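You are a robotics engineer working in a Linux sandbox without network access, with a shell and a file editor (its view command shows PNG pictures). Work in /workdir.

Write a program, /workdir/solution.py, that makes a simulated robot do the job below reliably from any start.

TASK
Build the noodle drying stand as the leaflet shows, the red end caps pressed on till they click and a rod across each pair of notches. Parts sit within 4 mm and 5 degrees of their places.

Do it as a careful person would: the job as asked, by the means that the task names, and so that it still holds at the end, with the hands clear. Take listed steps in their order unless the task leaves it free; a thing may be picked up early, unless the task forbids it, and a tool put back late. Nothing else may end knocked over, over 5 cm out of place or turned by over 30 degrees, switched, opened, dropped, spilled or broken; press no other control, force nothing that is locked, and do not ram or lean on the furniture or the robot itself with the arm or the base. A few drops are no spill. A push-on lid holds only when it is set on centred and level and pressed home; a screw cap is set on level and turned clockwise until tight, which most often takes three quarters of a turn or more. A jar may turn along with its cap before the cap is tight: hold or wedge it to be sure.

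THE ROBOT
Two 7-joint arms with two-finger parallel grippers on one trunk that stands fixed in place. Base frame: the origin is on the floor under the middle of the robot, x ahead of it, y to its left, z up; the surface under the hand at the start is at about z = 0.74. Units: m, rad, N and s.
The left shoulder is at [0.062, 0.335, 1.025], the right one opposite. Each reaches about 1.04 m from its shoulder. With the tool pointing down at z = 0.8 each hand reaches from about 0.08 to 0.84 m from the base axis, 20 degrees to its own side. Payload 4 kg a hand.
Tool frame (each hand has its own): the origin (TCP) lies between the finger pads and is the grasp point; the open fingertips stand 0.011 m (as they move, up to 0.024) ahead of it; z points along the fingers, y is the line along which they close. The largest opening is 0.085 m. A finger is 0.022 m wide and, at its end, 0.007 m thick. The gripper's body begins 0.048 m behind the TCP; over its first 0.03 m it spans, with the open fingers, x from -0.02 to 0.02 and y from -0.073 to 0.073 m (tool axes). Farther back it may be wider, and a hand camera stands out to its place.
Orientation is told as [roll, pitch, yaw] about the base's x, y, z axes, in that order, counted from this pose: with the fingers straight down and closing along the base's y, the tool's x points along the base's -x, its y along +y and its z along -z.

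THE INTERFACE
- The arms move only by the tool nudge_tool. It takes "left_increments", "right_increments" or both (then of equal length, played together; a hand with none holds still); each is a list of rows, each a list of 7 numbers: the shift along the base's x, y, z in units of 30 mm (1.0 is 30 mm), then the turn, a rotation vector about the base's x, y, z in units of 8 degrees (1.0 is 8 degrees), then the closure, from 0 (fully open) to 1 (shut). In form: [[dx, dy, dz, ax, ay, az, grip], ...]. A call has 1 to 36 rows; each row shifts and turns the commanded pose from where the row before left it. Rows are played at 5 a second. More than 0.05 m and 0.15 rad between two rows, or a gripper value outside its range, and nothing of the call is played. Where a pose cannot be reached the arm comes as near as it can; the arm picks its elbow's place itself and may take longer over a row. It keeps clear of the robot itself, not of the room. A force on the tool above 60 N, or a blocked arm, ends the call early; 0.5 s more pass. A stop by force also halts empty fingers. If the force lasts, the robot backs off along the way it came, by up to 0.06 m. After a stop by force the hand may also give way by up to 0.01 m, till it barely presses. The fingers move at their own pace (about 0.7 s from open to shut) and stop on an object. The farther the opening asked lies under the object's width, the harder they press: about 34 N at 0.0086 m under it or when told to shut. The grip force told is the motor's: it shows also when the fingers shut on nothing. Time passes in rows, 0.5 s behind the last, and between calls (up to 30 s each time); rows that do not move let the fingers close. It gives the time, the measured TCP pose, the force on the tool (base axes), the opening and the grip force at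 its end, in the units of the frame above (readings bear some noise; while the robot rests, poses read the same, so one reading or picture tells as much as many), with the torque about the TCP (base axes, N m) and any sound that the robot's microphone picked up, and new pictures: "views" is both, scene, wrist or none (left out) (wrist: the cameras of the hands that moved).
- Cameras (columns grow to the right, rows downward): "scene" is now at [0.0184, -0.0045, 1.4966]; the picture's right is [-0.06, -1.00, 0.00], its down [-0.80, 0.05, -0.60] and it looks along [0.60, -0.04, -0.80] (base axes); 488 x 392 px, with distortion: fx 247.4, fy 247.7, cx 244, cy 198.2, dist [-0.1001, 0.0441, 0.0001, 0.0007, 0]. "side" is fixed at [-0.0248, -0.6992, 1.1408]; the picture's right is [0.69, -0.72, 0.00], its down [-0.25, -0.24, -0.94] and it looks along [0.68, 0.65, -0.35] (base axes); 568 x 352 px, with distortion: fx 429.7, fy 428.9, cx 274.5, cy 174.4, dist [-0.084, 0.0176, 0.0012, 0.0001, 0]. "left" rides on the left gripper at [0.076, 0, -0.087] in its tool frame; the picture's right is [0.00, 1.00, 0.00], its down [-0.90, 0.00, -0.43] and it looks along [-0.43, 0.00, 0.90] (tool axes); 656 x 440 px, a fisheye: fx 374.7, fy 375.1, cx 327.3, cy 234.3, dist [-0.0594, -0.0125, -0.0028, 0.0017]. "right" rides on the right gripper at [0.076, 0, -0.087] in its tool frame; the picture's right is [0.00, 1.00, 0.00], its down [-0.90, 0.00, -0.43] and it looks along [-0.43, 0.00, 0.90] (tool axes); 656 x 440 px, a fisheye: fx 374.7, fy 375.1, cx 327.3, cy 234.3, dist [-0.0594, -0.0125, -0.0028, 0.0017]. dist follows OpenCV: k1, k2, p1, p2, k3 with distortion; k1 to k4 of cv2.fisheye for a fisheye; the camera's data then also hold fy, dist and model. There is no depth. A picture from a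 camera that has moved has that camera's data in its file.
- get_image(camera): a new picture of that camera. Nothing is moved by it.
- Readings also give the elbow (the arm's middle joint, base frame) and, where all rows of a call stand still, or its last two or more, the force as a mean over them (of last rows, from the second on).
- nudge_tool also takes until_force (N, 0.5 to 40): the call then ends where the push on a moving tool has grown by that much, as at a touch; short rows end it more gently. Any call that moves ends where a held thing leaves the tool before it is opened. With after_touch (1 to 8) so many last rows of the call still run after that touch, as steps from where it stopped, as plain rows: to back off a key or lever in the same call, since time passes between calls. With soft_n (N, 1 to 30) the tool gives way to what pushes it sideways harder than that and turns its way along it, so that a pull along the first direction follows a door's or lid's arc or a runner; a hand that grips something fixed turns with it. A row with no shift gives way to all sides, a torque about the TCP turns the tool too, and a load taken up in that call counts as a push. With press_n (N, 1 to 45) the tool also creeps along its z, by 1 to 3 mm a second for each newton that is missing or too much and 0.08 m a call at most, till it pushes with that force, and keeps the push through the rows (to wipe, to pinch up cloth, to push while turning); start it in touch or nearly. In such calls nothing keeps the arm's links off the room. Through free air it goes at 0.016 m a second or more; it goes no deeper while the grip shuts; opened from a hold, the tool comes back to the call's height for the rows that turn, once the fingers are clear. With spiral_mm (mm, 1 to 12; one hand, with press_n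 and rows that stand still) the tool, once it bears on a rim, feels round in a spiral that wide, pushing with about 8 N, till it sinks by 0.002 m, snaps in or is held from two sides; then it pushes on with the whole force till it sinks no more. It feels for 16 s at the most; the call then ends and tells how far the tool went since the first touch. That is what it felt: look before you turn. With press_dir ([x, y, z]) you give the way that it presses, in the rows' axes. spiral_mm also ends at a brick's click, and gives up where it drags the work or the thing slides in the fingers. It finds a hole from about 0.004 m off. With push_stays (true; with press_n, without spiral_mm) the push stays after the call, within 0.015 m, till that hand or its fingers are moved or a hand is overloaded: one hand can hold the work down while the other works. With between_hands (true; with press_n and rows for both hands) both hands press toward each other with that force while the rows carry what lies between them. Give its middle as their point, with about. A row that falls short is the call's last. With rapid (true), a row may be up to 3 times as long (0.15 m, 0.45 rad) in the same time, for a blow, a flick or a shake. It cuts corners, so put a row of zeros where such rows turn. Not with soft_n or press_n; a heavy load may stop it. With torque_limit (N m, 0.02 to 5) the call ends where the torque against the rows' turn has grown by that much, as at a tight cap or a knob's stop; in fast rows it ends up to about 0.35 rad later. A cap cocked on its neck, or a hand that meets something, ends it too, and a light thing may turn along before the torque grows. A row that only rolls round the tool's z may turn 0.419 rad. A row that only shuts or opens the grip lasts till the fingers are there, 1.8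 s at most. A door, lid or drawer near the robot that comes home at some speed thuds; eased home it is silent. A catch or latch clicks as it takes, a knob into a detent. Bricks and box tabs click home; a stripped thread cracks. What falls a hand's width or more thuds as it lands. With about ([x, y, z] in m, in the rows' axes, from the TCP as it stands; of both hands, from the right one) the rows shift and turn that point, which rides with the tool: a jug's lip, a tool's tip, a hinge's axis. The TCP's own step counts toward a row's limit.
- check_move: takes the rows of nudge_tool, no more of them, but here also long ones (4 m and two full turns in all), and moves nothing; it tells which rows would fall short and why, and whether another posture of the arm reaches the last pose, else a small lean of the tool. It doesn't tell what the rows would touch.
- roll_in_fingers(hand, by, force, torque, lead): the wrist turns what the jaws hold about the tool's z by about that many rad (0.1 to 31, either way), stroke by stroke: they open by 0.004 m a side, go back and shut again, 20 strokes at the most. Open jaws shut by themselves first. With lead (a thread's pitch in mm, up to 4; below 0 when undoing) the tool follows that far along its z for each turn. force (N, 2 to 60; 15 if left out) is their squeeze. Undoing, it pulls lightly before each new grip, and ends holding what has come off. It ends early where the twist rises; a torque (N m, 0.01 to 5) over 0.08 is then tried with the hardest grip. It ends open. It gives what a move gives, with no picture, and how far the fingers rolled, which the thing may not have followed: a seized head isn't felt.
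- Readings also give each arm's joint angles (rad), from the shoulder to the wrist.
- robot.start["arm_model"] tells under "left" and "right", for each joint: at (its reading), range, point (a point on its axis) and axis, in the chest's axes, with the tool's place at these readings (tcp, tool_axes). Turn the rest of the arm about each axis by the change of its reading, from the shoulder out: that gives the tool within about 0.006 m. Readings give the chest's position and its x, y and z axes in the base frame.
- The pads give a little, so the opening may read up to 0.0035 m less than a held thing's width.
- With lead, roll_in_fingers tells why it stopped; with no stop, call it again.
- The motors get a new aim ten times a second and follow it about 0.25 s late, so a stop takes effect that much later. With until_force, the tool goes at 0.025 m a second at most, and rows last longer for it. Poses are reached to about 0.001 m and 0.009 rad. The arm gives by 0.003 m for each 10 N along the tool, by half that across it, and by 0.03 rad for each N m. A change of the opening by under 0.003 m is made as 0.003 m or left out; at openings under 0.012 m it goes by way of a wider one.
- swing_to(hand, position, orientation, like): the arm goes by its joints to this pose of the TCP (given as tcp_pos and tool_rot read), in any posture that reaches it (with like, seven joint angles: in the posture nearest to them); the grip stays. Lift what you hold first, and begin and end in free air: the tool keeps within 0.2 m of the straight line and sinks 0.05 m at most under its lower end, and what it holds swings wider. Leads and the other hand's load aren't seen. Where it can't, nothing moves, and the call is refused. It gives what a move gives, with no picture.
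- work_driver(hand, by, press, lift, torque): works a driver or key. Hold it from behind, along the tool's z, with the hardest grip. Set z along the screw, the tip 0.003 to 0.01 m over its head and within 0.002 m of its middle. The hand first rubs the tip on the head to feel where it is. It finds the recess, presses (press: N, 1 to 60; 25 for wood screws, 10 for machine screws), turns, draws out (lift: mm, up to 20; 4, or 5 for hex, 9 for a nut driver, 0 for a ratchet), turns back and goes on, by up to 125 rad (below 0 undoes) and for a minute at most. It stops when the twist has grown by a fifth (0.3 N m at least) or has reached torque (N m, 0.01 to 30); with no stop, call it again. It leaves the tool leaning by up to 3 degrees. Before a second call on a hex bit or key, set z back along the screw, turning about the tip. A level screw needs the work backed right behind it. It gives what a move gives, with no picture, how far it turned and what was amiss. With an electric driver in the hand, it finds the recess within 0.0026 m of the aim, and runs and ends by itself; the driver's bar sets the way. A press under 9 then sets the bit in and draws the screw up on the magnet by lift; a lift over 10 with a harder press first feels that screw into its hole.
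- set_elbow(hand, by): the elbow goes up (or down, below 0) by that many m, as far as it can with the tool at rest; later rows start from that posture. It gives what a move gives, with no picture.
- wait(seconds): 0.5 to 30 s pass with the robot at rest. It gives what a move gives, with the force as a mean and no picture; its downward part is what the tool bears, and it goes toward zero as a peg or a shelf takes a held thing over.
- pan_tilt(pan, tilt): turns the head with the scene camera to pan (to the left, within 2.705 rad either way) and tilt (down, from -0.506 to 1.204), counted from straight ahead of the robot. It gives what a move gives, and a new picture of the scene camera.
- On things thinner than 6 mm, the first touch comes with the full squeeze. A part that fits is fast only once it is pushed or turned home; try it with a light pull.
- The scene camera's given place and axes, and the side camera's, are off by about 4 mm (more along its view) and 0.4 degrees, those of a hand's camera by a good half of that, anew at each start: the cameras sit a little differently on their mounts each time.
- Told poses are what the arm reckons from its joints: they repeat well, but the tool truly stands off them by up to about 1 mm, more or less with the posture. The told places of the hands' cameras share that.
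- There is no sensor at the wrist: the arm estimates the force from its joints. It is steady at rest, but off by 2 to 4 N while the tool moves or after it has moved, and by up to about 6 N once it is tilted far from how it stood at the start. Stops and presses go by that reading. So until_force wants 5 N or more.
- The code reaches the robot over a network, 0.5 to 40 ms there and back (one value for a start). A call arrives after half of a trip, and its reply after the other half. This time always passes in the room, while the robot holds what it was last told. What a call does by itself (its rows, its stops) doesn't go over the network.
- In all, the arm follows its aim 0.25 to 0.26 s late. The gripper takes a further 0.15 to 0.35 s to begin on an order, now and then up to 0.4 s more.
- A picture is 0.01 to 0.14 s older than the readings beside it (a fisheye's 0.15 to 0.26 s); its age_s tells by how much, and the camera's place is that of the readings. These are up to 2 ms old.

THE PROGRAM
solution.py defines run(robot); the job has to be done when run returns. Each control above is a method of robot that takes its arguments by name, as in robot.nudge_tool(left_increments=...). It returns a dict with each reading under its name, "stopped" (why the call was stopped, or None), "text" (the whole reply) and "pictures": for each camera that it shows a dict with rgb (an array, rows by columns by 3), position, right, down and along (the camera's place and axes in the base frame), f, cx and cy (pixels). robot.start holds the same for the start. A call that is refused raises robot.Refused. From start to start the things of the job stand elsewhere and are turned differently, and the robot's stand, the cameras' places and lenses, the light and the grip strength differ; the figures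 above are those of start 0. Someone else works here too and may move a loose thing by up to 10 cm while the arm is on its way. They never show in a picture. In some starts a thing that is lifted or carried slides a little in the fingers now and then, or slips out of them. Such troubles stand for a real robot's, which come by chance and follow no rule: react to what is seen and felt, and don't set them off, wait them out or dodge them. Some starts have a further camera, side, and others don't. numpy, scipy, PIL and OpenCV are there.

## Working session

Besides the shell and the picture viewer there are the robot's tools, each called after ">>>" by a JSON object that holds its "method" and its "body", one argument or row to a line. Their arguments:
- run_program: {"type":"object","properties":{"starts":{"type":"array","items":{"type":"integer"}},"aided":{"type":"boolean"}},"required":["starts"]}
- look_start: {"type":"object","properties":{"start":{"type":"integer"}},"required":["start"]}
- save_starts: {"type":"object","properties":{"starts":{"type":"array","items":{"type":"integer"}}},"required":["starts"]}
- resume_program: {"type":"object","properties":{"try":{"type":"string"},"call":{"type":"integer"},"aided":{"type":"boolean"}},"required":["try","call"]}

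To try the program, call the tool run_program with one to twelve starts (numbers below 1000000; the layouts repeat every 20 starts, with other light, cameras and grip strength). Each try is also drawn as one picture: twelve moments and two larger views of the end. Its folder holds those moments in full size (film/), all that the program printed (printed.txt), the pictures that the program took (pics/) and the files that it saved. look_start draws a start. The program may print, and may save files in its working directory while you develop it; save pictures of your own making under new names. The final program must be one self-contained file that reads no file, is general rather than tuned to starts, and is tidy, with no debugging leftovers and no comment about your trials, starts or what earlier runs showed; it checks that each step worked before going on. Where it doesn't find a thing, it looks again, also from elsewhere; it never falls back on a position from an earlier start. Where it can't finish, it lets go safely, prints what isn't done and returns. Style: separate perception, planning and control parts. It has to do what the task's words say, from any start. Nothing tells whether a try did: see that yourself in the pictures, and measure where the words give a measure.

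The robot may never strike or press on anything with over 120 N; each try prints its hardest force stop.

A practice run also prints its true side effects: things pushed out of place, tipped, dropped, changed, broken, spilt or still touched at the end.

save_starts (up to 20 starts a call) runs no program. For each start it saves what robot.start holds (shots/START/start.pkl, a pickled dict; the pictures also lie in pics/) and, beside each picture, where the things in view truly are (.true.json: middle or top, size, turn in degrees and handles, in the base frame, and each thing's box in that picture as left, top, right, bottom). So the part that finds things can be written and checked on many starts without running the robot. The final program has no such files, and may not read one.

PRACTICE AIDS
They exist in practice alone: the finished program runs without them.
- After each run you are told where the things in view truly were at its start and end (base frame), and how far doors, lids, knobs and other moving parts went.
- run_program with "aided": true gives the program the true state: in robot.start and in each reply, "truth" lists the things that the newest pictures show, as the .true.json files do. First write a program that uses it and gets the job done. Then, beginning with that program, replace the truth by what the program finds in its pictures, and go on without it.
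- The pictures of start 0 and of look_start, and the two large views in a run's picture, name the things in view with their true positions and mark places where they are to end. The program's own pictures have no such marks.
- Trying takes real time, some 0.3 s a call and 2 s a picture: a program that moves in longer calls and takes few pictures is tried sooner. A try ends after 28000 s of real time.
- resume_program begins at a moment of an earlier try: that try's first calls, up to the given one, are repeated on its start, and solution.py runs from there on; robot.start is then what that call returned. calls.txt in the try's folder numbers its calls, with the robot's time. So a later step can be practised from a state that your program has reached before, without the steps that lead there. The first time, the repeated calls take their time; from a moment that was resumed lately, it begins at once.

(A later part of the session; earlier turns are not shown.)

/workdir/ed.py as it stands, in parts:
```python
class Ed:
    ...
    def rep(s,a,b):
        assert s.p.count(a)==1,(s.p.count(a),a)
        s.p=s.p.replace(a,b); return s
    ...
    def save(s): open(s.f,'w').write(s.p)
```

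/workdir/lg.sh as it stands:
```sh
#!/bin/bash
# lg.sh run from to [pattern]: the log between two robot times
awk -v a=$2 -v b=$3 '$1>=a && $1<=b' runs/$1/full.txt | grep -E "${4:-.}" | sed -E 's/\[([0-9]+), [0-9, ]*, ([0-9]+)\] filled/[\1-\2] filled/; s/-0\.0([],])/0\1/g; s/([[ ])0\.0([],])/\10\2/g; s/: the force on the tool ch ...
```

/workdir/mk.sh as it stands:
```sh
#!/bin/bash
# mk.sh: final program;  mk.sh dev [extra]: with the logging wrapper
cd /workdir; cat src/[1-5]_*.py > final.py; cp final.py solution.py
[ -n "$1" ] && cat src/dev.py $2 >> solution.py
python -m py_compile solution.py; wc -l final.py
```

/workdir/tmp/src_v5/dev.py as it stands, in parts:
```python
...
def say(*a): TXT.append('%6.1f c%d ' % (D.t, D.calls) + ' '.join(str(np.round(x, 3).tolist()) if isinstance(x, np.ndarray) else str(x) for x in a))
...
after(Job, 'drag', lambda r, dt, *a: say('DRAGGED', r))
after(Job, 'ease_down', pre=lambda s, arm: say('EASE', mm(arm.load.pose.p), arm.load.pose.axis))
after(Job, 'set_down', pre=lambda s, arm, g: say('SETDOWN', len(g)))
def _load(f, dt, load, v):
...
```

>>> {"method": "run_program", "body": {
  "starts": [580,583,586,589],
  "aided": true
}}

```text
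start 580: the program ran to its end; ended at 150 s after 73 calls; force stops 0; side effects: dryer post2 is still touched; picture: runs/031_start580/film.png
truly, at the start (base frame, m): wooden base middle [0.576, -0.102, 0.755], turned -93.0 degrees; post middle [0.658, -0.387, 0.831], turned -90.0 degrees; post middle [0.603, -0.387, 0.831], turned -90.0 degrees; post middle [0.548, -0.387, 0.831], turned -90.0 degrees; post middle [0.493, -0.387, 0.831], turned -90.0 degrees; notched rail middle [0.455, -0.122, 0.75], turned -87.0 degrees; notched rail middle [0.403, -0.025, 0.75], turned -90.0 degrees; noodle rod middle [0.555, 0.085, 0.758], turned -90.0 degrees; noodle rod middle [0.529, 0.119, 0.758], turned -91.0 degrees; noodle rod middle [0.533, 0.156, 0.758], turned -90.0 degrees; noodle rod middle [0.533, 0.19, 0.758], turned -90.0 degrees; noodle rod middle [0.533, 0.228, 0.758], turned -90.0 degrees; noodle rod middle [0.562, 0.31, 0.746], turned -95.0 degrees; red end cap middle [0.784, -0.343, 0.751], turned -34.0 degrees; red end cap middle [0.543, -0.286, 0.751], turned 85.0 degrees; red end cap middle [0.409, -0.278, 0.751], turned -101.0 degrees
truly, at the end (base frame, m): wooden base middle [0.577, -0.099, 0.755], turned -93.0 degrees; post middle [0.658, -0.387, 0.831], turned -90.0 degrees; post middle [0.603, -0.387, 0.831], turned -90.0 degrees; post middle [0.526, 0.027, 0.922], turned -93.0 degrees; post middle [0.644, 0.02, 0.837], turned -88.0 degrees; notched rail middle [0.455, -0.122, 0.75], turned -87.0 degrees; notched rail middle [0.403, -0.025, 0.75], turned -90.0 degrees; noodle rod middle [0.555, 0.085, 0.758], turned -90.0 degrees; noodle rod middle [0.529, 0.119, 0.758], turned -91.0 degrees; noodle rod middle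 [0.533, 0.156, 0.758], turned -90.0 degrees; noodle rod middle [0.533, 0.19, 0.758], turned -90.0 degrees; noodle rod middle [0.533, 0.228, 0.758], turned -90.0 degrees; noodle rod middle [0.562, 0.31, 0.746], turned -95.0 degrees; red end cap middle [0.784, -0.343, 0.751], turned -34.0 degrees; red end cap middle [0.543, -0.286, 0.751], turned 85.0 degrees; red end cap middle [0.409, -0.278, 0.751], turned -101.0 degrees
PRETEND post. |  line 2328, in run
    job.build()
    ~~~~~~~~~^^
  File "solution.py", line 2295, in build
    self.free_hands()
    ~~~~~~~~~~~~~~~^^
  File "solution.py", line 2288, in free_hands
    lay_down(arm, [(-1, self.origin.pose)] + self.resting_places(self.origin))
    ~~~~~~~~^^^^^^^^^^^^^^^^^^^^^^^^^^^^^^^^^^^^^^^^^^^^^^^^^^^^^^^^^^^^^^^^^^
  File "solution.py", line 2366, in new
    if pre: pre(*a, **k)
            ~~~^^^^^^^^^
TypeError: <lambda>() takes 2 positional arguments but 3 were given
 cpu 21 pics 27

start 583: the program ran to its end; ended at 100 s after 54 calls; force stops 0; side effects: dryer post1 is still touched; picture: runs/031_start583/film.png
truly, at the start (base frame, m): wooden base middle [0.482, -0.115, 0.755], turned -86.0 degrees; post middle [0.558, -0.387, 0.831], turned -90.0 degrees; post middle [0.503, -0.387, 0.831], turned -90.0 degrees; post middle [0.448, -0.387, 0.831], turned -90.0 degrees; post middle [0.393, -0.387, 0.831], turned -90.0 degrees; notched rail middle [0.361, -0.097, 0.75], turned -90.0 degrees; notched rail middle [0.295, -0.124, 0.75], turned -87.0 degrees; noodle rod middle [0.433, 0.084, 0.758], turned -90.0 degrees; noodle rod middle [0.433, 0.12, 0.758], turned -90.0 degrees; noodle rod middle [0.433, 0.156, 0.758], turned -90.0 degrees; noodle rod middle [0.427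, 0.192, 0.758], turned -91.0 degrees; noodle rod middle [0.433, 0.228, 0.758], turned -90.0 degrees; noodle rod middle [0.375, 0.296, 0.746], turned -107.0 degrees; red end cap middle [0.538, -0.342, 0.751], turned 18.0 degrees; red end cap middle [0.462, -0.304, 0.751], turned -82.0 degrees; red end cap middle [0.34, -0.317, 0.751], turned 172.0 degrees
truly, at the end (base frame, m): wooden base middle [0.482, -0.115, 0.755], turned -86.0 degrees; post middle [0.558, -0.387, 0.831], turned -90.0 degrees; post middle [0.534, 0.012, 0.921], turned -87.0 degrees; post middle [0.448, -0.387, 0.831], turned -90.0 degrees; post middle [0.393, -0.387, 0.831], turned -90.0 degrees; notched rail middle [0.361, -0.097, 0.75], turned -90.0 degrees; notched rail middle [0.295, -0.124, 0.75], turned -87.0 degrees; noodle rod middle [0.433, 0.084, 0.758], turned -90.0 degrees; noodle rod middle [0.433, 0.12, 0.758], turned -90.0 degrees; noodle rod middle [0.433, 0.156, 0.758], turned -90.0 degrees; noodle rod middle [0.427, 0.192, 0.758], turned -91.0 degrees; noodle rod middle [0.433, 0.228, 0.758], turned -90.0 degrees; noodle rod middle [0.375, 0.296, 0.746], turned -107.0 degrees; red end cap middle [0.538, -0.342, 0.751], turned 18.0 degrees; red end cap middle [0.462, -0.304, 0.751], turned -82.0 degrees; red end cap middle [0.34, -0.317, 0.751], turned 172.0 degrees
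PRETEND post. |  line 2328, in run
    job.build()
    ~~~~~~~~~^^
  File "solution.py", line 2295, in build
    self.free_hands()
    ~~~~~~~~~~~~~~~^^
  File "solution.py", line 2288, in free_hands
    lay_down(arm, [(-1, self.origin.pose)] + self.resting_places(self.origin))
    ~~~~~~~~^^^^^^^^^^^^^^^^^^^^^^^^^^^^^^^^^^^^^^^^^^^^^^^^^^^^^^^^^^^^^^^^^^
  File "solution.py", line 2366, in new
    if pre: pre(*a, **k)
            ~~~^^^^^^^^^
TypeError: <lambda>() takes 2 positional arguments but 3 were given
 cpu 14 pics 22

start 586: the program ran to its end; ended at 131 s after 74 calls; force stops 0; side effects: dryer post1 is still touched; picture: runs/031_start586/film.png
truly, at the start (base frame, m): wooden base middle [0.433, -0.133, 0.755], turned -92.0 degrees; post middle [0.508, -0.437, 0.831], turned -90.0 degrees; post middle [0.453, -0.437, 0.831], turned -90.0 degrees; post middle [0.398, -0.437, 0.831], turned -90.0 degrees; post middle [0.343, -0.437, 0.831], turned -90.0 degrees; notched rail middle [0.314, -0.157, 0.75], turned -88.0 degrees; notched rail middle [0.246, -0.19, 0.75], turned -88.0 degrees; noodle rod middle [0.383, 0.034, 0.758], turned -90.0 degrees; noodle rod middle [0.39, 0.07, 0.758], turned -90.0 degrees; noodle rod middle [0.404, 0.106, 0.758], turned -89.0 degrees; noodle rod middle [0.383, 0.14, 0.758], turned -90.0 degrees; noodle rod middle [0.374, 0.175, 0.758], turned -90.0 degrees; noodle rod middle [0.387, 0.261, 0.746], turned -85.0 degrees; red end cap middle [0.429, -0.37, 0.751], turned -22.0 degrees; red end cap middle [0.394, -0.325, 0.751], turned -113.0 degrees; red end cap middle [0.34, -0.351, 0.751], turned -101.0 degrees
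truly, at the end (base frame, m): wooden base middle [0.433, -0.133, 0.755], turned -92.0 degrees; post middle [0.496, -0.013, 0.837], turned -92.0 degrees; post middle [0.376, -0.009, 0.916], turned -88.0 degrees; post middle [0.398, -0.437, 0.831], turned -90.0 degrees; post middle [0.343, -0.437, 0.831], turned -90.0 degrees; notched rail middle [0.314, -0.157, 0.75], turned -88.0 degrees; notched rail middle [0.246, -0.19, 0.75], turned -88.0 degrees; noodle rod middle [0.383, 0.034, 0.758], turned -90.0 degrees; noodle rod middle [0.39, 0.07, 0.758], turned -90.0 degrees; noodle rod middle [0.404, 0.106, 0.758], turned -89.0 degrees; noodle rod middle [0.383, 0.14, 0.758], turned -90.0 degrees; noodle rod middle [0.374, 0.175, 0.758], turned -90.0 degrees; noodle rod middle [0.387, 0.261, 0.746], turned -85.0 degrees; red end cap middle [0.429, -0.37, 0.751], turned -22.0 degrees; red end cap middle [0.394, -0.325, 0.751], turned -113.0 degrees; red end cap middle [0.34, -0.351, 0.751], turned -101.0 degrees
PRETEND post. |  line 2328, in run
    job.build()
    ~~~~~~~~~^^
  File "solution.py", line 2295, in build
    self.free_hands()
    ~~~~~~~~~~~~~~~^^
  File "solution.py", line 2288, in free_hands
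    lay_down(arm, [(-1, self.origin.pose)] + self.resting_places(self.origin))
    ~~~~~~~~^^^^^^^^^^^^^^^^^^^^^^^^^^^^^^^^^^^^^^^^^^^^^^^^^^^^^^^^^^^^^^^^^^
  File "solution.py", line 2366, in new
    if pre: pre(*a, **k)
            ~~~^^^^^^^^^
TypeError: <lambda>() takes 2 positional arguments but 3 were given
 cpu 15 pics 27

start 589: the program ran to its end; ended at 342 s after 175 calls; force stops 0; side effects: dryer post3 is still touched; picture: runs/031_start589/film.png
truly, at the start (base frame, m): wooden base middle [0.533, -0.047, 0.755], turned -90.0 degrees; post middle [0.608, -0.337, 0.831], turned -90.0 degrees; post middle [0.553, -0.337, 0.831], turned -90.0 degrees; post middle [0.498, -0.337, 0.831], turned -90.0 degrees; post middle [0.443, -0.337, 0.831], turned -90.0 degrees; notched rail middle [0.417, -0.065, 0.75], turned -93.0 degrees; notched rail middle [0.345, -0.138, 0.75], turned -90.0 degrees; noodle rod middle [0.482, 0.132, 0.758], turned -90.0 degrees; noodle rod middle [0.47, 0.17, 0.758], turned -91.0 degrees; noodle rod middle [0.483, 0.206, 0.758], turned -90.0 degrees; noodle rod middle [0.544, 0.241, 0.758], turned -87.0 degrees; noodle rod middle [0.483, 0.278, 0.758], turned -90.0 degrees; noodle rod middle [0.483, 0.312, 0.758], turned -90.0 degrees; red end cap middle [0.568, -0.266, 0.751], turned -119.0 degrees; red end cap middle [0.396, -0.273, 0.751], turned 114.0 degrees; red end cap middle [0.458, -0.283, 0.751], turned -103.0 degrees
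truly, at the end (base frame, m): wooden base middle [0.533, -0.047, 0.755], turned -90.0 degrees; post middle [0.593, 0.076, 0.836], turned -135.0 degrees; post middle [0.593, -0.169, 0.836], turned -90.0 degrees; post middle [0.473, 0.075, 0.836], turned -24.0 degrees; post middle [0.474, -0.168, 0.92], turned -89.0 degrees; notched rail middle [0.417, -0.065, 0.75], turned -93.0 degrees; notched rail middle [0.345, -0.138, 0.75], turned -90.0 degrees; noodle rod middle [0.482, 0.132, 0.758], turned -90.0 degrees; noodle rod middle [0.47, 0.17, 0.758], turned -91.0 degrees; noodle rod middle [0.483, 0.206, 0.758], turned -90.0 degrees; noodle rod middle [0.544, 0.241, 0.758], turned -87.0 degrees; noodle rod middle [0.483, 0.278, 0.758], turned -90.0 degrees; noodle rod middle [0.483, 0.312, 0.758], turned -90.0 degrees; red end cap middle [0.568, -0.266, 0.751], turned -119.0 degrees; red end cap middle [0.396, -0.273, 0.751], turned 114.0 degrees; red end cap middle [0.458, -0.283, 0.751], turned -103.0 degrees
a post slipped out of the fingers. | PRETEND post. |  line 2328, in run
    job.build()
    ~~~~~~~~~^^
  File "solution.py", line 2295, in build
    self.free_hands()
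    ~~~~~~~~~~~~~~~^^
  File "solution.py", line 2288, in free_hands
    lay_down(arm, [(-1, self.origin.pose)] + self.resting_places(self.origin))
    ~~~~~~~~^^^^^^^^^^^^^^^^^^^^^^^^^^^^^^^^^^^^^^^^^^^^^^^^^^^^^^^^^^^^^^^^^^
  File "solution.py", line 2366, in new
    if pre: pre(*a, **k)
            ~~~^^^^^^^^^
TypeError: <lambda>() takes 2 positional arguments but 3 were given
 cpu 56 pics 63
```

```bash
cd /workdir && python - <<'E'
from ed import Ed
Ed('src/dev.py').rep("pre=lambda s, arm: say('EASE'","pre=lambda s, arm, g: say('EASE'").rep("pre=lambda s, arm, g: say('SETDOWN', len(g))","pre=lambda s, arm, g, *a: say('SETDOWN', len(g), *a)").save()
E
./mk.sh dev src/x_ease.py; ./lg.sh 031_start580 85 150
```

```text
2333 final.py
  94.3 c47   look 20 pick post right
  94.3 c47   grasp post 0.85 0.72 n89 [0.1, -0.5, -0.3] rot 0.3 terr [0.2, -0.6, 0] tilt 0
  95.3 c49   look 21 pick post right
  95.3 c49   grasp post 0.89 0.64 n89 [-0.2, -0.4, 0.1] rot 0.0 terr [0, -1.0, 0.1] tilt 0
  98.0 c50     right 11 [0.491, -0.3893, 0.8842] F [-1.0, 0.4, -0.6] w 0.0291  
 102.5 c52     right 12 [0.4911, -0.3895, 0.9181] F [-1.2, 0.2, -0.3] w 0.0161  
 106.8 c55   look 22 hover post0 right
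 106.8 c55   load 0.92 0.85 n110 [0.3, 1.1, 0] rot 0.2 terr [0.5, -0.9, -0.3] tilt 1 0.2s
 106.8 c55   refit_stand base 0.98 0.97 n96 [0.9, -0.4, 0.2] rot 0.1 terr [1.7, -0.1, -0.8] tilt 0
 108.1 c57   look 23 hover post0 right
 108.1 c57   load 0.88 0.77 n110 [0, -0.2, 0] rot -0.0 terr [0, -0.5, 0] tilt 0 0.2s
 108.1 c57   refit_stand base 0.98 0.96 n89 [-0.7, 0.2, 0.3] rot 0.1 terr [1.0, 0.1, -0.5] tilt 0
 108.1 c57   lined up at [0.641, 0.016, 0.889] lean [0.11, -0.22] yaw -2.7
 111.2 c59     right 12 [0.6414, 0.0174, 0.9132] F [0.1, 0.4, -1.4] w 0.0161 stopped in row 7 (right hand)
 129.7 c60     right 3 [0.6412, 0.0177, 0.8882] F [-1.7, -0.1, 6.5] w 0.0161  
 129.7 c60   lower True off [0.3, 1.6, -1.0]
 133.4 c64   look 24 done right
 133.4 c64   refit_stand base 0.93 0.83 n155 [1.7, 2.6, 0.2] rot 0.3 terr [1.7, -0.3, -0.3] tilt 0
 133.4 c64   check_seat post 0.84 0.80 n91 [-0.4, -0.2, -1.0] rot 0.1 terr [0.7, -1.3, -1.2] tilt 0
 133.4 c64   choose 0.5s 1.5
 133.4 c64 PICK right post [0.548, -0.387, 0.831] [0, 0, 1.0] at [0.548, -0.387, 0.885] lean [0, 0] yaw -2.6 out [0, 0, 0.05] q [0.6, 0.8, 0, 1.1, 0, 1.0, -0.1]
 137.7 c66   look 25 pick post right
 137.7 c66   grasp post 0.95 0.81 n90 [-0.1, -0.7, -0.3] rot 0.2 terr [-0.1, -1.1, -0.1] tilt 0
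 138.6 c68   look 26 pick post right
 138.6 c68   grasp post 0.95 0.91 n90 [0.2, 0, -0.2] rot 0.1 terr [0.1, -1.2, -0.3] tilt 0
 141.4 c69     right 11 [0.5482, -0.388, 0.883] F [-0.9, -0.2, 0.9] w 0.0295  
 145.6 c71     right 12 [0.5483, -0.3881, 0.9169] F [-0.6, 0.4, -0.4] w 0.0161  
 149.7 c73 PRINT Looking again: PRETEND post.
```

>>> {"method": "run_program", "body": {
  "starts": [580,583,586],
  "aided": true
}}

```text
start 580: the program ran to its end; ended at 1134 s after 623 calls; force stops 0; side effects: none; picture: runs/032_start580/film.png
truly, at the start (base frame, m): wooden base middle [0.576, -0.102, 0.755], turned -93.0 degrees; post middle [0.658, -0.387, 0.831], turned -90.0 degrees; post middle [0.603, -0.387, 0.831], turned -90.0 degrees; post middle [0.548, -0.387, 0.831], turned -90.0 degrees; post middle [0.493, -0.387, 0.831], turned -90.0 degrees; notched rail middle [0.455, -0.122, 0.75], turned -87.0 degrees; notched rail middle [0.403, -0.025, 0.75], turned -90.0 degrees; noodle rod middle [0.555, 0.085, 0.758], turned -90.0 degrees; noodle rod middle [0.529, 0.119, 0.758], turned -91.0 degrees; noodle rod middle [0.533, 0.156, 0.758], turned -90.0 degrees; noodle rod middle [0.533, 0.19, 0.758], turned -90.0 degrees; noodle rod middle [0.533, 0.228, 0.758], turned -90.0 degrees; noodle rod middle [0.562, 0.31, 0.746], turned -95.0 degrees; red end cap middle [0.784, -0.343, 0.751], turned -34.0 degrees; red end cap middle [0.543, -0.286, 0.751], turned 85.0 degrees; red end cap middle [0.409, -0.278, 0.751], turned -101.0 degrees
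truly, at the end (base frame, m): wooden base middle [0.576, -0.102, 0.755], turned -93.0 degrees; post middle [0.509, -0.22, 0.836], turned -94.0 degrees; post middle [0.629, -0.227, 0.836], turned -93.0 degrees; post middle [0.524, 0.024, 0.836], turned 59.0 degrees; post middle [0.643, 0.017, 0.836], turned -94.0 degrees; notched rail middle [0.636, -0.105, 0.905], turned -93.0 degrees; notched rail middle [0.517, -0.098, 0.905], turned -93.0 degrees; noodle rod middle [0.581, -0.011, 0.913], turned -93.0 degrees; noodle rod middle [0.579, -0.048, 0.913], turned -93.0 degrees; noodle rod middle [0.578, -0.084, 0.913], turned -93.0 degrees; noodle rod middle [0.575, -0.12, 0.913], turned -93.0 degrees; noodle rod middle [0.571, -0.191, 0.913], turned -93.0 degrees; noodle rod middle [0.573, -0.155, 0.913], turned -93.0 degrees; red end cap middle [0.629, -0.227, 0.926], turned -7.0 degrees; red end cap middle [0.643, 0.017, 0.926], turned 51.0 degrees; red end cap middle [0.524, 0.024, 0.926], turned -104.0 degrees
PRETEND post. | PRETEND rail. | a cap slipped out of the fingers. | a rod has shifted in the fingers. | The stand is built. cpu 134 pics 184

start 583: the program ran to its end; ended at 941 s after 531 calls; force stops 0; side effects: none; picture: runs/032_start583/film.png
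truly, at the start (base frame, m): wooden base middle [0.482, -0.115, 0.755], turned -86.0 degrees; post middle [0.558, -0.387, 0.831], turned -90.0 degrees; post middle [0.503, -0.387, 0.831], turned -90.0 degrees; post middle [0.448, -0.387, 0.831], turned -90.0 degrees; post middle [0.393, -0.387, 0.831], turned -90.0 degrees; notched rail middle [0.361, -0.097, 0.75], turned -90.0 degrees; notched rail middle [0.295, -0.124, 0.75], turned -87.0 degrees; noodle rod middle [0.433, 0.084, 0.758], turned -90.0 degrees; noodle rod middle [0.433, 0.12, 0.758], turned -90.0 degrees; noodle rod middle [0.433, 0.156, 0.758], turned -90.0 degrees; noodle rod middle [0.427, 0.192, 0.758], turned -91.0 degrees; noodle rod middle [0.433, 0.228, 0.758], turned -90.0 degrees; noodle rod middle [0.375, 0.296, 0.746], turned -107.0 degrees; red end cap middle [0.538, -0.342, 0.751], turned 18.0 degrees; red end cap middle [0.462, -0.304, 0.751], turned -82.0 degrees; red end cap middle [0.34, -0.317, 0.751], turned 172.0 degrees
truly, at the end (base frame, m): wooden base middle [0.482, -0.115, 0.755], turned -86.0 degrees; post middle [0.55, -0.233, 0.836], turned -87.0 degrees; post middle [0.534, 0.011, 0.836], turned 63.0 degrees; post middle [0.414, 0.003, 0.836], turned -86.0 degrees; post middle [0.43, -0.24, 0.836], turned -87.0 degrees; notched rail middle [0.542, -0.111, 0.905], turned -86.0 degrees; notched rail middle [0.421, -0.118, 0.905], turned -86.0 degrees; noodle rod middle [0.478, -0.025, 0.913], turned -87.0 degrees; noodle rod middle [0.481, -0.097, 0.913], turned -86.0 degrees; noodle rod middle [0.483, -0.132, 0.913], turned -86.0 degrees; noodle rod middle [0.484, -0.169, 0.913], turned -87.0 degrees; noodle rod middle [0.488, -0.205, 0.913], turned -87.0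 degrees; noodle rod middle [0.478, -0.061, 0.913], turned -86.0 degrees; red end cap middle [0.43, -0.24, 0.926], turned 21.0 degrees; red end cap middle [0.534, 0.01, 0.926], turned -108.0 degrees; red end cap middle [0.414, 0.003, 0.926], turned 116.0 degrees
PRETEND post. | PRETEND rail. | PRETEND cap. | the arm fell short of a pose. | The stand is built. cpu 100 pics 158

start 586: the program ran to its end; ended at 1128 s after 601 calls; force stops 0; side effects: none; picture: runs/032_start586/film.png
truly, at the start (base frame, m): wooden base middle [0.433, -0.133, 0.755], turned -92.0 degrees; post middle [0.508, -0.437, 0.831], turned -90.0 degrees; post middle [0.453, -0.437, 0.831], turned -90.0 degrees; post middle [0.398, -0.437, 0.831], turned -90.0 degrees; post middle [0.343, -0.437, 0.831], turned -90.0 degrees; notched rail middle [0.314, -0.157, 0.75], turned -88.0 degrees; notched rail middle [0.246, -0.19, 0.75], turned -88.0 degrees; noodle rod middle [0.383, 0.034, 0.758], turned -90.0 degrees; noodle rod middle [0.39, 0.07, 0.758], turned -90.0 degrees; noodle rod middle [0.404, 0.106, 0.758], turned -89.0 degrees; noodle rod middle [0.383, 0.14, 0.758], turned -90.0 degrees; noodle rod middle [0.374, 0.175, 0.758], turned -90.0 degrees; noodle rod middle [0.387, 0.261, 0.746], turned -85.0 degrees; red end cap middle [0.429, -0.37, 0.751], turned -22.0 degrees; red end cap middle [0.394, -0.325, 0.751], turned -113.0 degrees; red end cap middle [0.34, -0.351, 0.751], turned -101.0 degrees
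truly, at the end (base frame, m): wooden base middle [0.434, -0.132, 0.755], turned -92.0 degrees; post middle [0.498, -0.012, 0.836], turned -91.0 degrees; post middle [0.377, -0.008, 0.836], turned -128.0 degrees; post middle [0.49, -0.255, 0.836], turned -84.0 degrees; post middle [0.371, -0.252, 0.836], turned -92.0 degrees; notched rail middle [0.495, -0.133, 0.905], turned -92.0 degrees; notched rail middle [0.374, -0.13, 0.905], turned 88.0 degrees; noodle rod middle [0.436, -0.042, 0.913], turned -91.0 degrees; noodle rod middle [0.436, -0.078, 0.913], turned -91.0 degrees; noodle rod middle [0.435, -0.114, 0.913], turned -91.0 degrees; noodle rod middle [0.434, -0.15, 0.913], turned -91.0 degrees; noodle rod middle [0.433, -0.186, 0.913], turned -91.0 degrees; noodle rod middle [0.432, -0.222, 0.913], turned -91.0 degrees; red end cap middle [0.498, -0.012, 0.926], turned -20.0 degrees; red end cap middle [0.377, -0.008, 0.926], turned -172.0 degrees; red end cap middle [0.491, -0.255, 0.926], turned -14.0 degrees
a post slipped out of the fingers. | PRETEND rail. | PRETEND cap. | a cap is not where it was. | a rod slipped out of the fingers. | no place was found to lay a rod down. | The stand is built. cpu 161 pics 181
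```

```bash
cd /workdir && for s in 580 583 586; do echo == $s; grep -n "PRINT\|EASE\|SETDOWN\|TRUE\|PASS\|DRAG" runs/032_start$s/full.txt | cut -c1-170; done; echo; grep -A16 "TRUE" runs/032_start580/full.txt | cut -c1-170
```

```text
== 580
54: 127.4 c71 PRINT Looking again: PRETEND post.
55: 127.4 c71 EASE [-0.2, 0.0, 53.1] [-0.002, 0.0, -1.0]
56: 127.4 c71 SETDOWN 85 0.195
160: 305.4 c179 PRINT Looking again: PRETEND rail.
161: 305.4 c179 EASE [-0.8, 0.0, 17.1] [1.0, -0.0, -0.0]
214: 440.3 c239 PRINT Looking again: a cap slipped out of the fingers.
236: 513.3 c271 DRAGGED True
325: 682.9 c374 DRAGGED False
334: 704.3 c383 SETDOWN 216
389: 830.2 c448 SETDOWN 1
400: 865.4 c465 TRUE [-57.8, 0.0, 72.2] [0.7, 0.0, -0.714]
404: 865.4 c466 PRINT Looking again: a rod has shifted in the fingers.
405: 865.4 c466 EASE [-50.4, -1.3, 93.7] [0.544, 0.02, -0.839]
578:1134.0 c623 PRINT The stand is built.
== 583
34:  99.2 c54 PRINT Looking again: PRETEND post.
35:  99.2 c54 EASE [-0.3, 0.0, 54.2] [0.002, 0.0, -1.0]
36:  99.2 c54 SETDOWN 49 0.195
159: 301.6 c178 PRINT Looking again: PRETEND rail.
160: 301.6 c178 EASE [-0.3, 0.0, 18.5] [0.97, -0.0, -0.243]
255: 504.7 c287 PRINT Looking again: PRETEND cap.
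256: 504.7 c287 EASE [-0.7, 0.0, 19.1] [0.482, -0.0, -0.876]
257: 504.7 c287 SETDOWN 217 0.034
332: 656.8 c368 SETDOWN 1
339: 679.0 c377 PRINT Looking again: the arm fell short of a pose.
511: 940.8 c531 PRINT The stand is built.
== 586
55: 127.3 c73 PRINT Looking again: a post slipped out of the fingers.
159: 328.8 c181 PRINT Looking again: PRETEND rail.
160: 328.8 c181 EASE [-0.4, -0.0, 18.6] [-1.0, 0.0, 0.003]
255: 533.2 c293 PRINT Looking again: PRETEND cap.
256: 533.2 c293 EASE [-0.6, -0.0, 21.2] [-0.247, 0.0, -0.969]
257: 533.2 c293 SETDOWN 217 0.034
306: 644.0 c350 PRINT Looking again: a cap is not where it was.
361: 748.7 c410 PRINT Looking again: a rod slipped out of the fingers.
433: 880.8 c478 SETDOWN 1
434: 880.8 c478 PRINT Looking again: no place was found to lay a rod down.
435: 880.8 c478 SETDOWN 73
569:1127.7 c601 PRINT The stand is built.

 865.4 c465 TRUE [-57.8, 0.0, 72.2] [0.7, 0.0, -0.714]
 865.4 c466   look 133 pick rod right
 865.4 c466   load 0.98 0.80 n72 [-62.4, -1.3, 83.7] rot 57.0 terr [-6.7, -1.2, -23.1] tilt 45 1.9s
 865.4 c466   refit_stand base 0.81 0.77 n560 [0.4, -0.7, 0.1] rot 0.5 terr [1.3, -0.3, 0.1] tilt 0
 865.4 c466 PRINT Looking again: a rod has shifted in the fingers.
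 865.4 c466 EASE [-50.4, -1.3, 93.7] [0.544, 0.02, -0.839]
 886.2 c470     right 36 [0.4096, 0.0193, 0.8598] F [-1.2, -0.1, 2.5] w 0.0115  
 893.2 c471     right 32 [0.4096, 0.0197, 0.7653] F [-0.9, 0.1, 4.3] w 0.0115  
 900.6 c476   look 134 survey right
 902.7 c478   look 135 survey right
 906.5 c480   look 136 survey right
 908.9 c482   look 137 survey right
 912.6 c484   look 138 survey right
 922.6 c488   look 139 survey left
 924.5 c490   look 140 survey left
 929.0 c492   look 141 survey left
 931.5 c494   look 142 survey left
```

```bash
cd /workdir && ./lg.sh 032_start586 636 645 | cut -c1-170; ./lg.sh 032_start586 735 750 | cut -c1-170; ./lg.sh 032_start583 660 690 | cut -c1-200; ./mk.sh dev
```

```text
 644.0 c350   look 101 pick cap right
 644.0 c350   grasp cap 0.00 0.07 n40 [0, 0, 0] rot 0.0 terr [-234.6, -172.9, -175.2] tilt 0
 644.0 c350 PRINT Looking again: a cap is not where it was.
 739.7 c403   look 117 pick rod left
 739.7 c403   grasp rod 0.98 0.72 n87 [0.7, 0.2, -0.1] rot 0.0 terr [0.2, 1.2, -0.3] tilt 90
 740.7 c405   look 118 pick rod left
 740.7 c405   grasp rod 0.97 0.78 n86 [0.1, -0.7, 0] rot 0.1 terr [0.3, 0.5, -0.3] tilt 90
 743.5 c406     left 11 [0.402, 0.263, 0.7676] F [1.2, 0.1, 0.6] w 0.0248  
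 746.2 c408     left 3 [0.4019, 0.2634, 0.7765] F [1.5, 1.0, -1.7] w 0.0121  
 748.7 c410     left 20 [0.4011, 0.2629, 1.0179] F [0, -0.2, -0.9] w 0.0 stopped in row 5 (left hand): the held thing left the tool; the comman 
 748.7 c410 PRINT Looking again: a rod slipped out of the fingers.
 664.4 c370     left 21 [0.4453, 0.2285, 0.7734] F [-0.9, 0.1, 3.4] w 0.0117  
 667.1 c372   choose 0.9s 50
 667.1 c372 PICK right rod [0.433, 0.229, 0.758] [1.0, 0.003, 0.007] at [0.341, 0.237, 0.773] lean [-0.39, -0.83] yaw 0.2 out [0, 0.024, 0.044] q [0, 0.5, 0.8, 1.2, -0.3, 1.6, 2.3]
 677.6 c375     right 27 [0.3496, 0.2132, 0.9321] F [-0.6, -1.4, -0.5] w 0.0247  ['right hand out of reach, approached as far as the arm can: row 21 (row 21: the arm would meet the other arm; short by
 678.3 c376     right 4 [0.3488, 0.2206, 0.9159] F [-0.4, -0.9, -0.3] w 0.0247  ['right hand out of reach, approached as far as the arm can: row 1 (row 1: the arm would meet the other arm; short by 0.
 679.0 c377     right 4 [0.3489, 0.2203, 0.9156] F [0.1, -1.2, -0.1] w 0.0247  ['right hand out of reach, approached as far as the arm can: row 1 (row 1: the arm would meet the other arm; short by 0.0
 679.0 c377 PRINT Looking again: the arm fell short of a pose.
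 679.9 c378     right 36 [0.349, 0.22, 0.9205] F [0.7, -0.2, -0.6] w 0.0247  ['right hand out of reach, approached as far as the arm can: row 1 (row 1: the arm would meet the other arm; short by 0.025
2333 final.py
```

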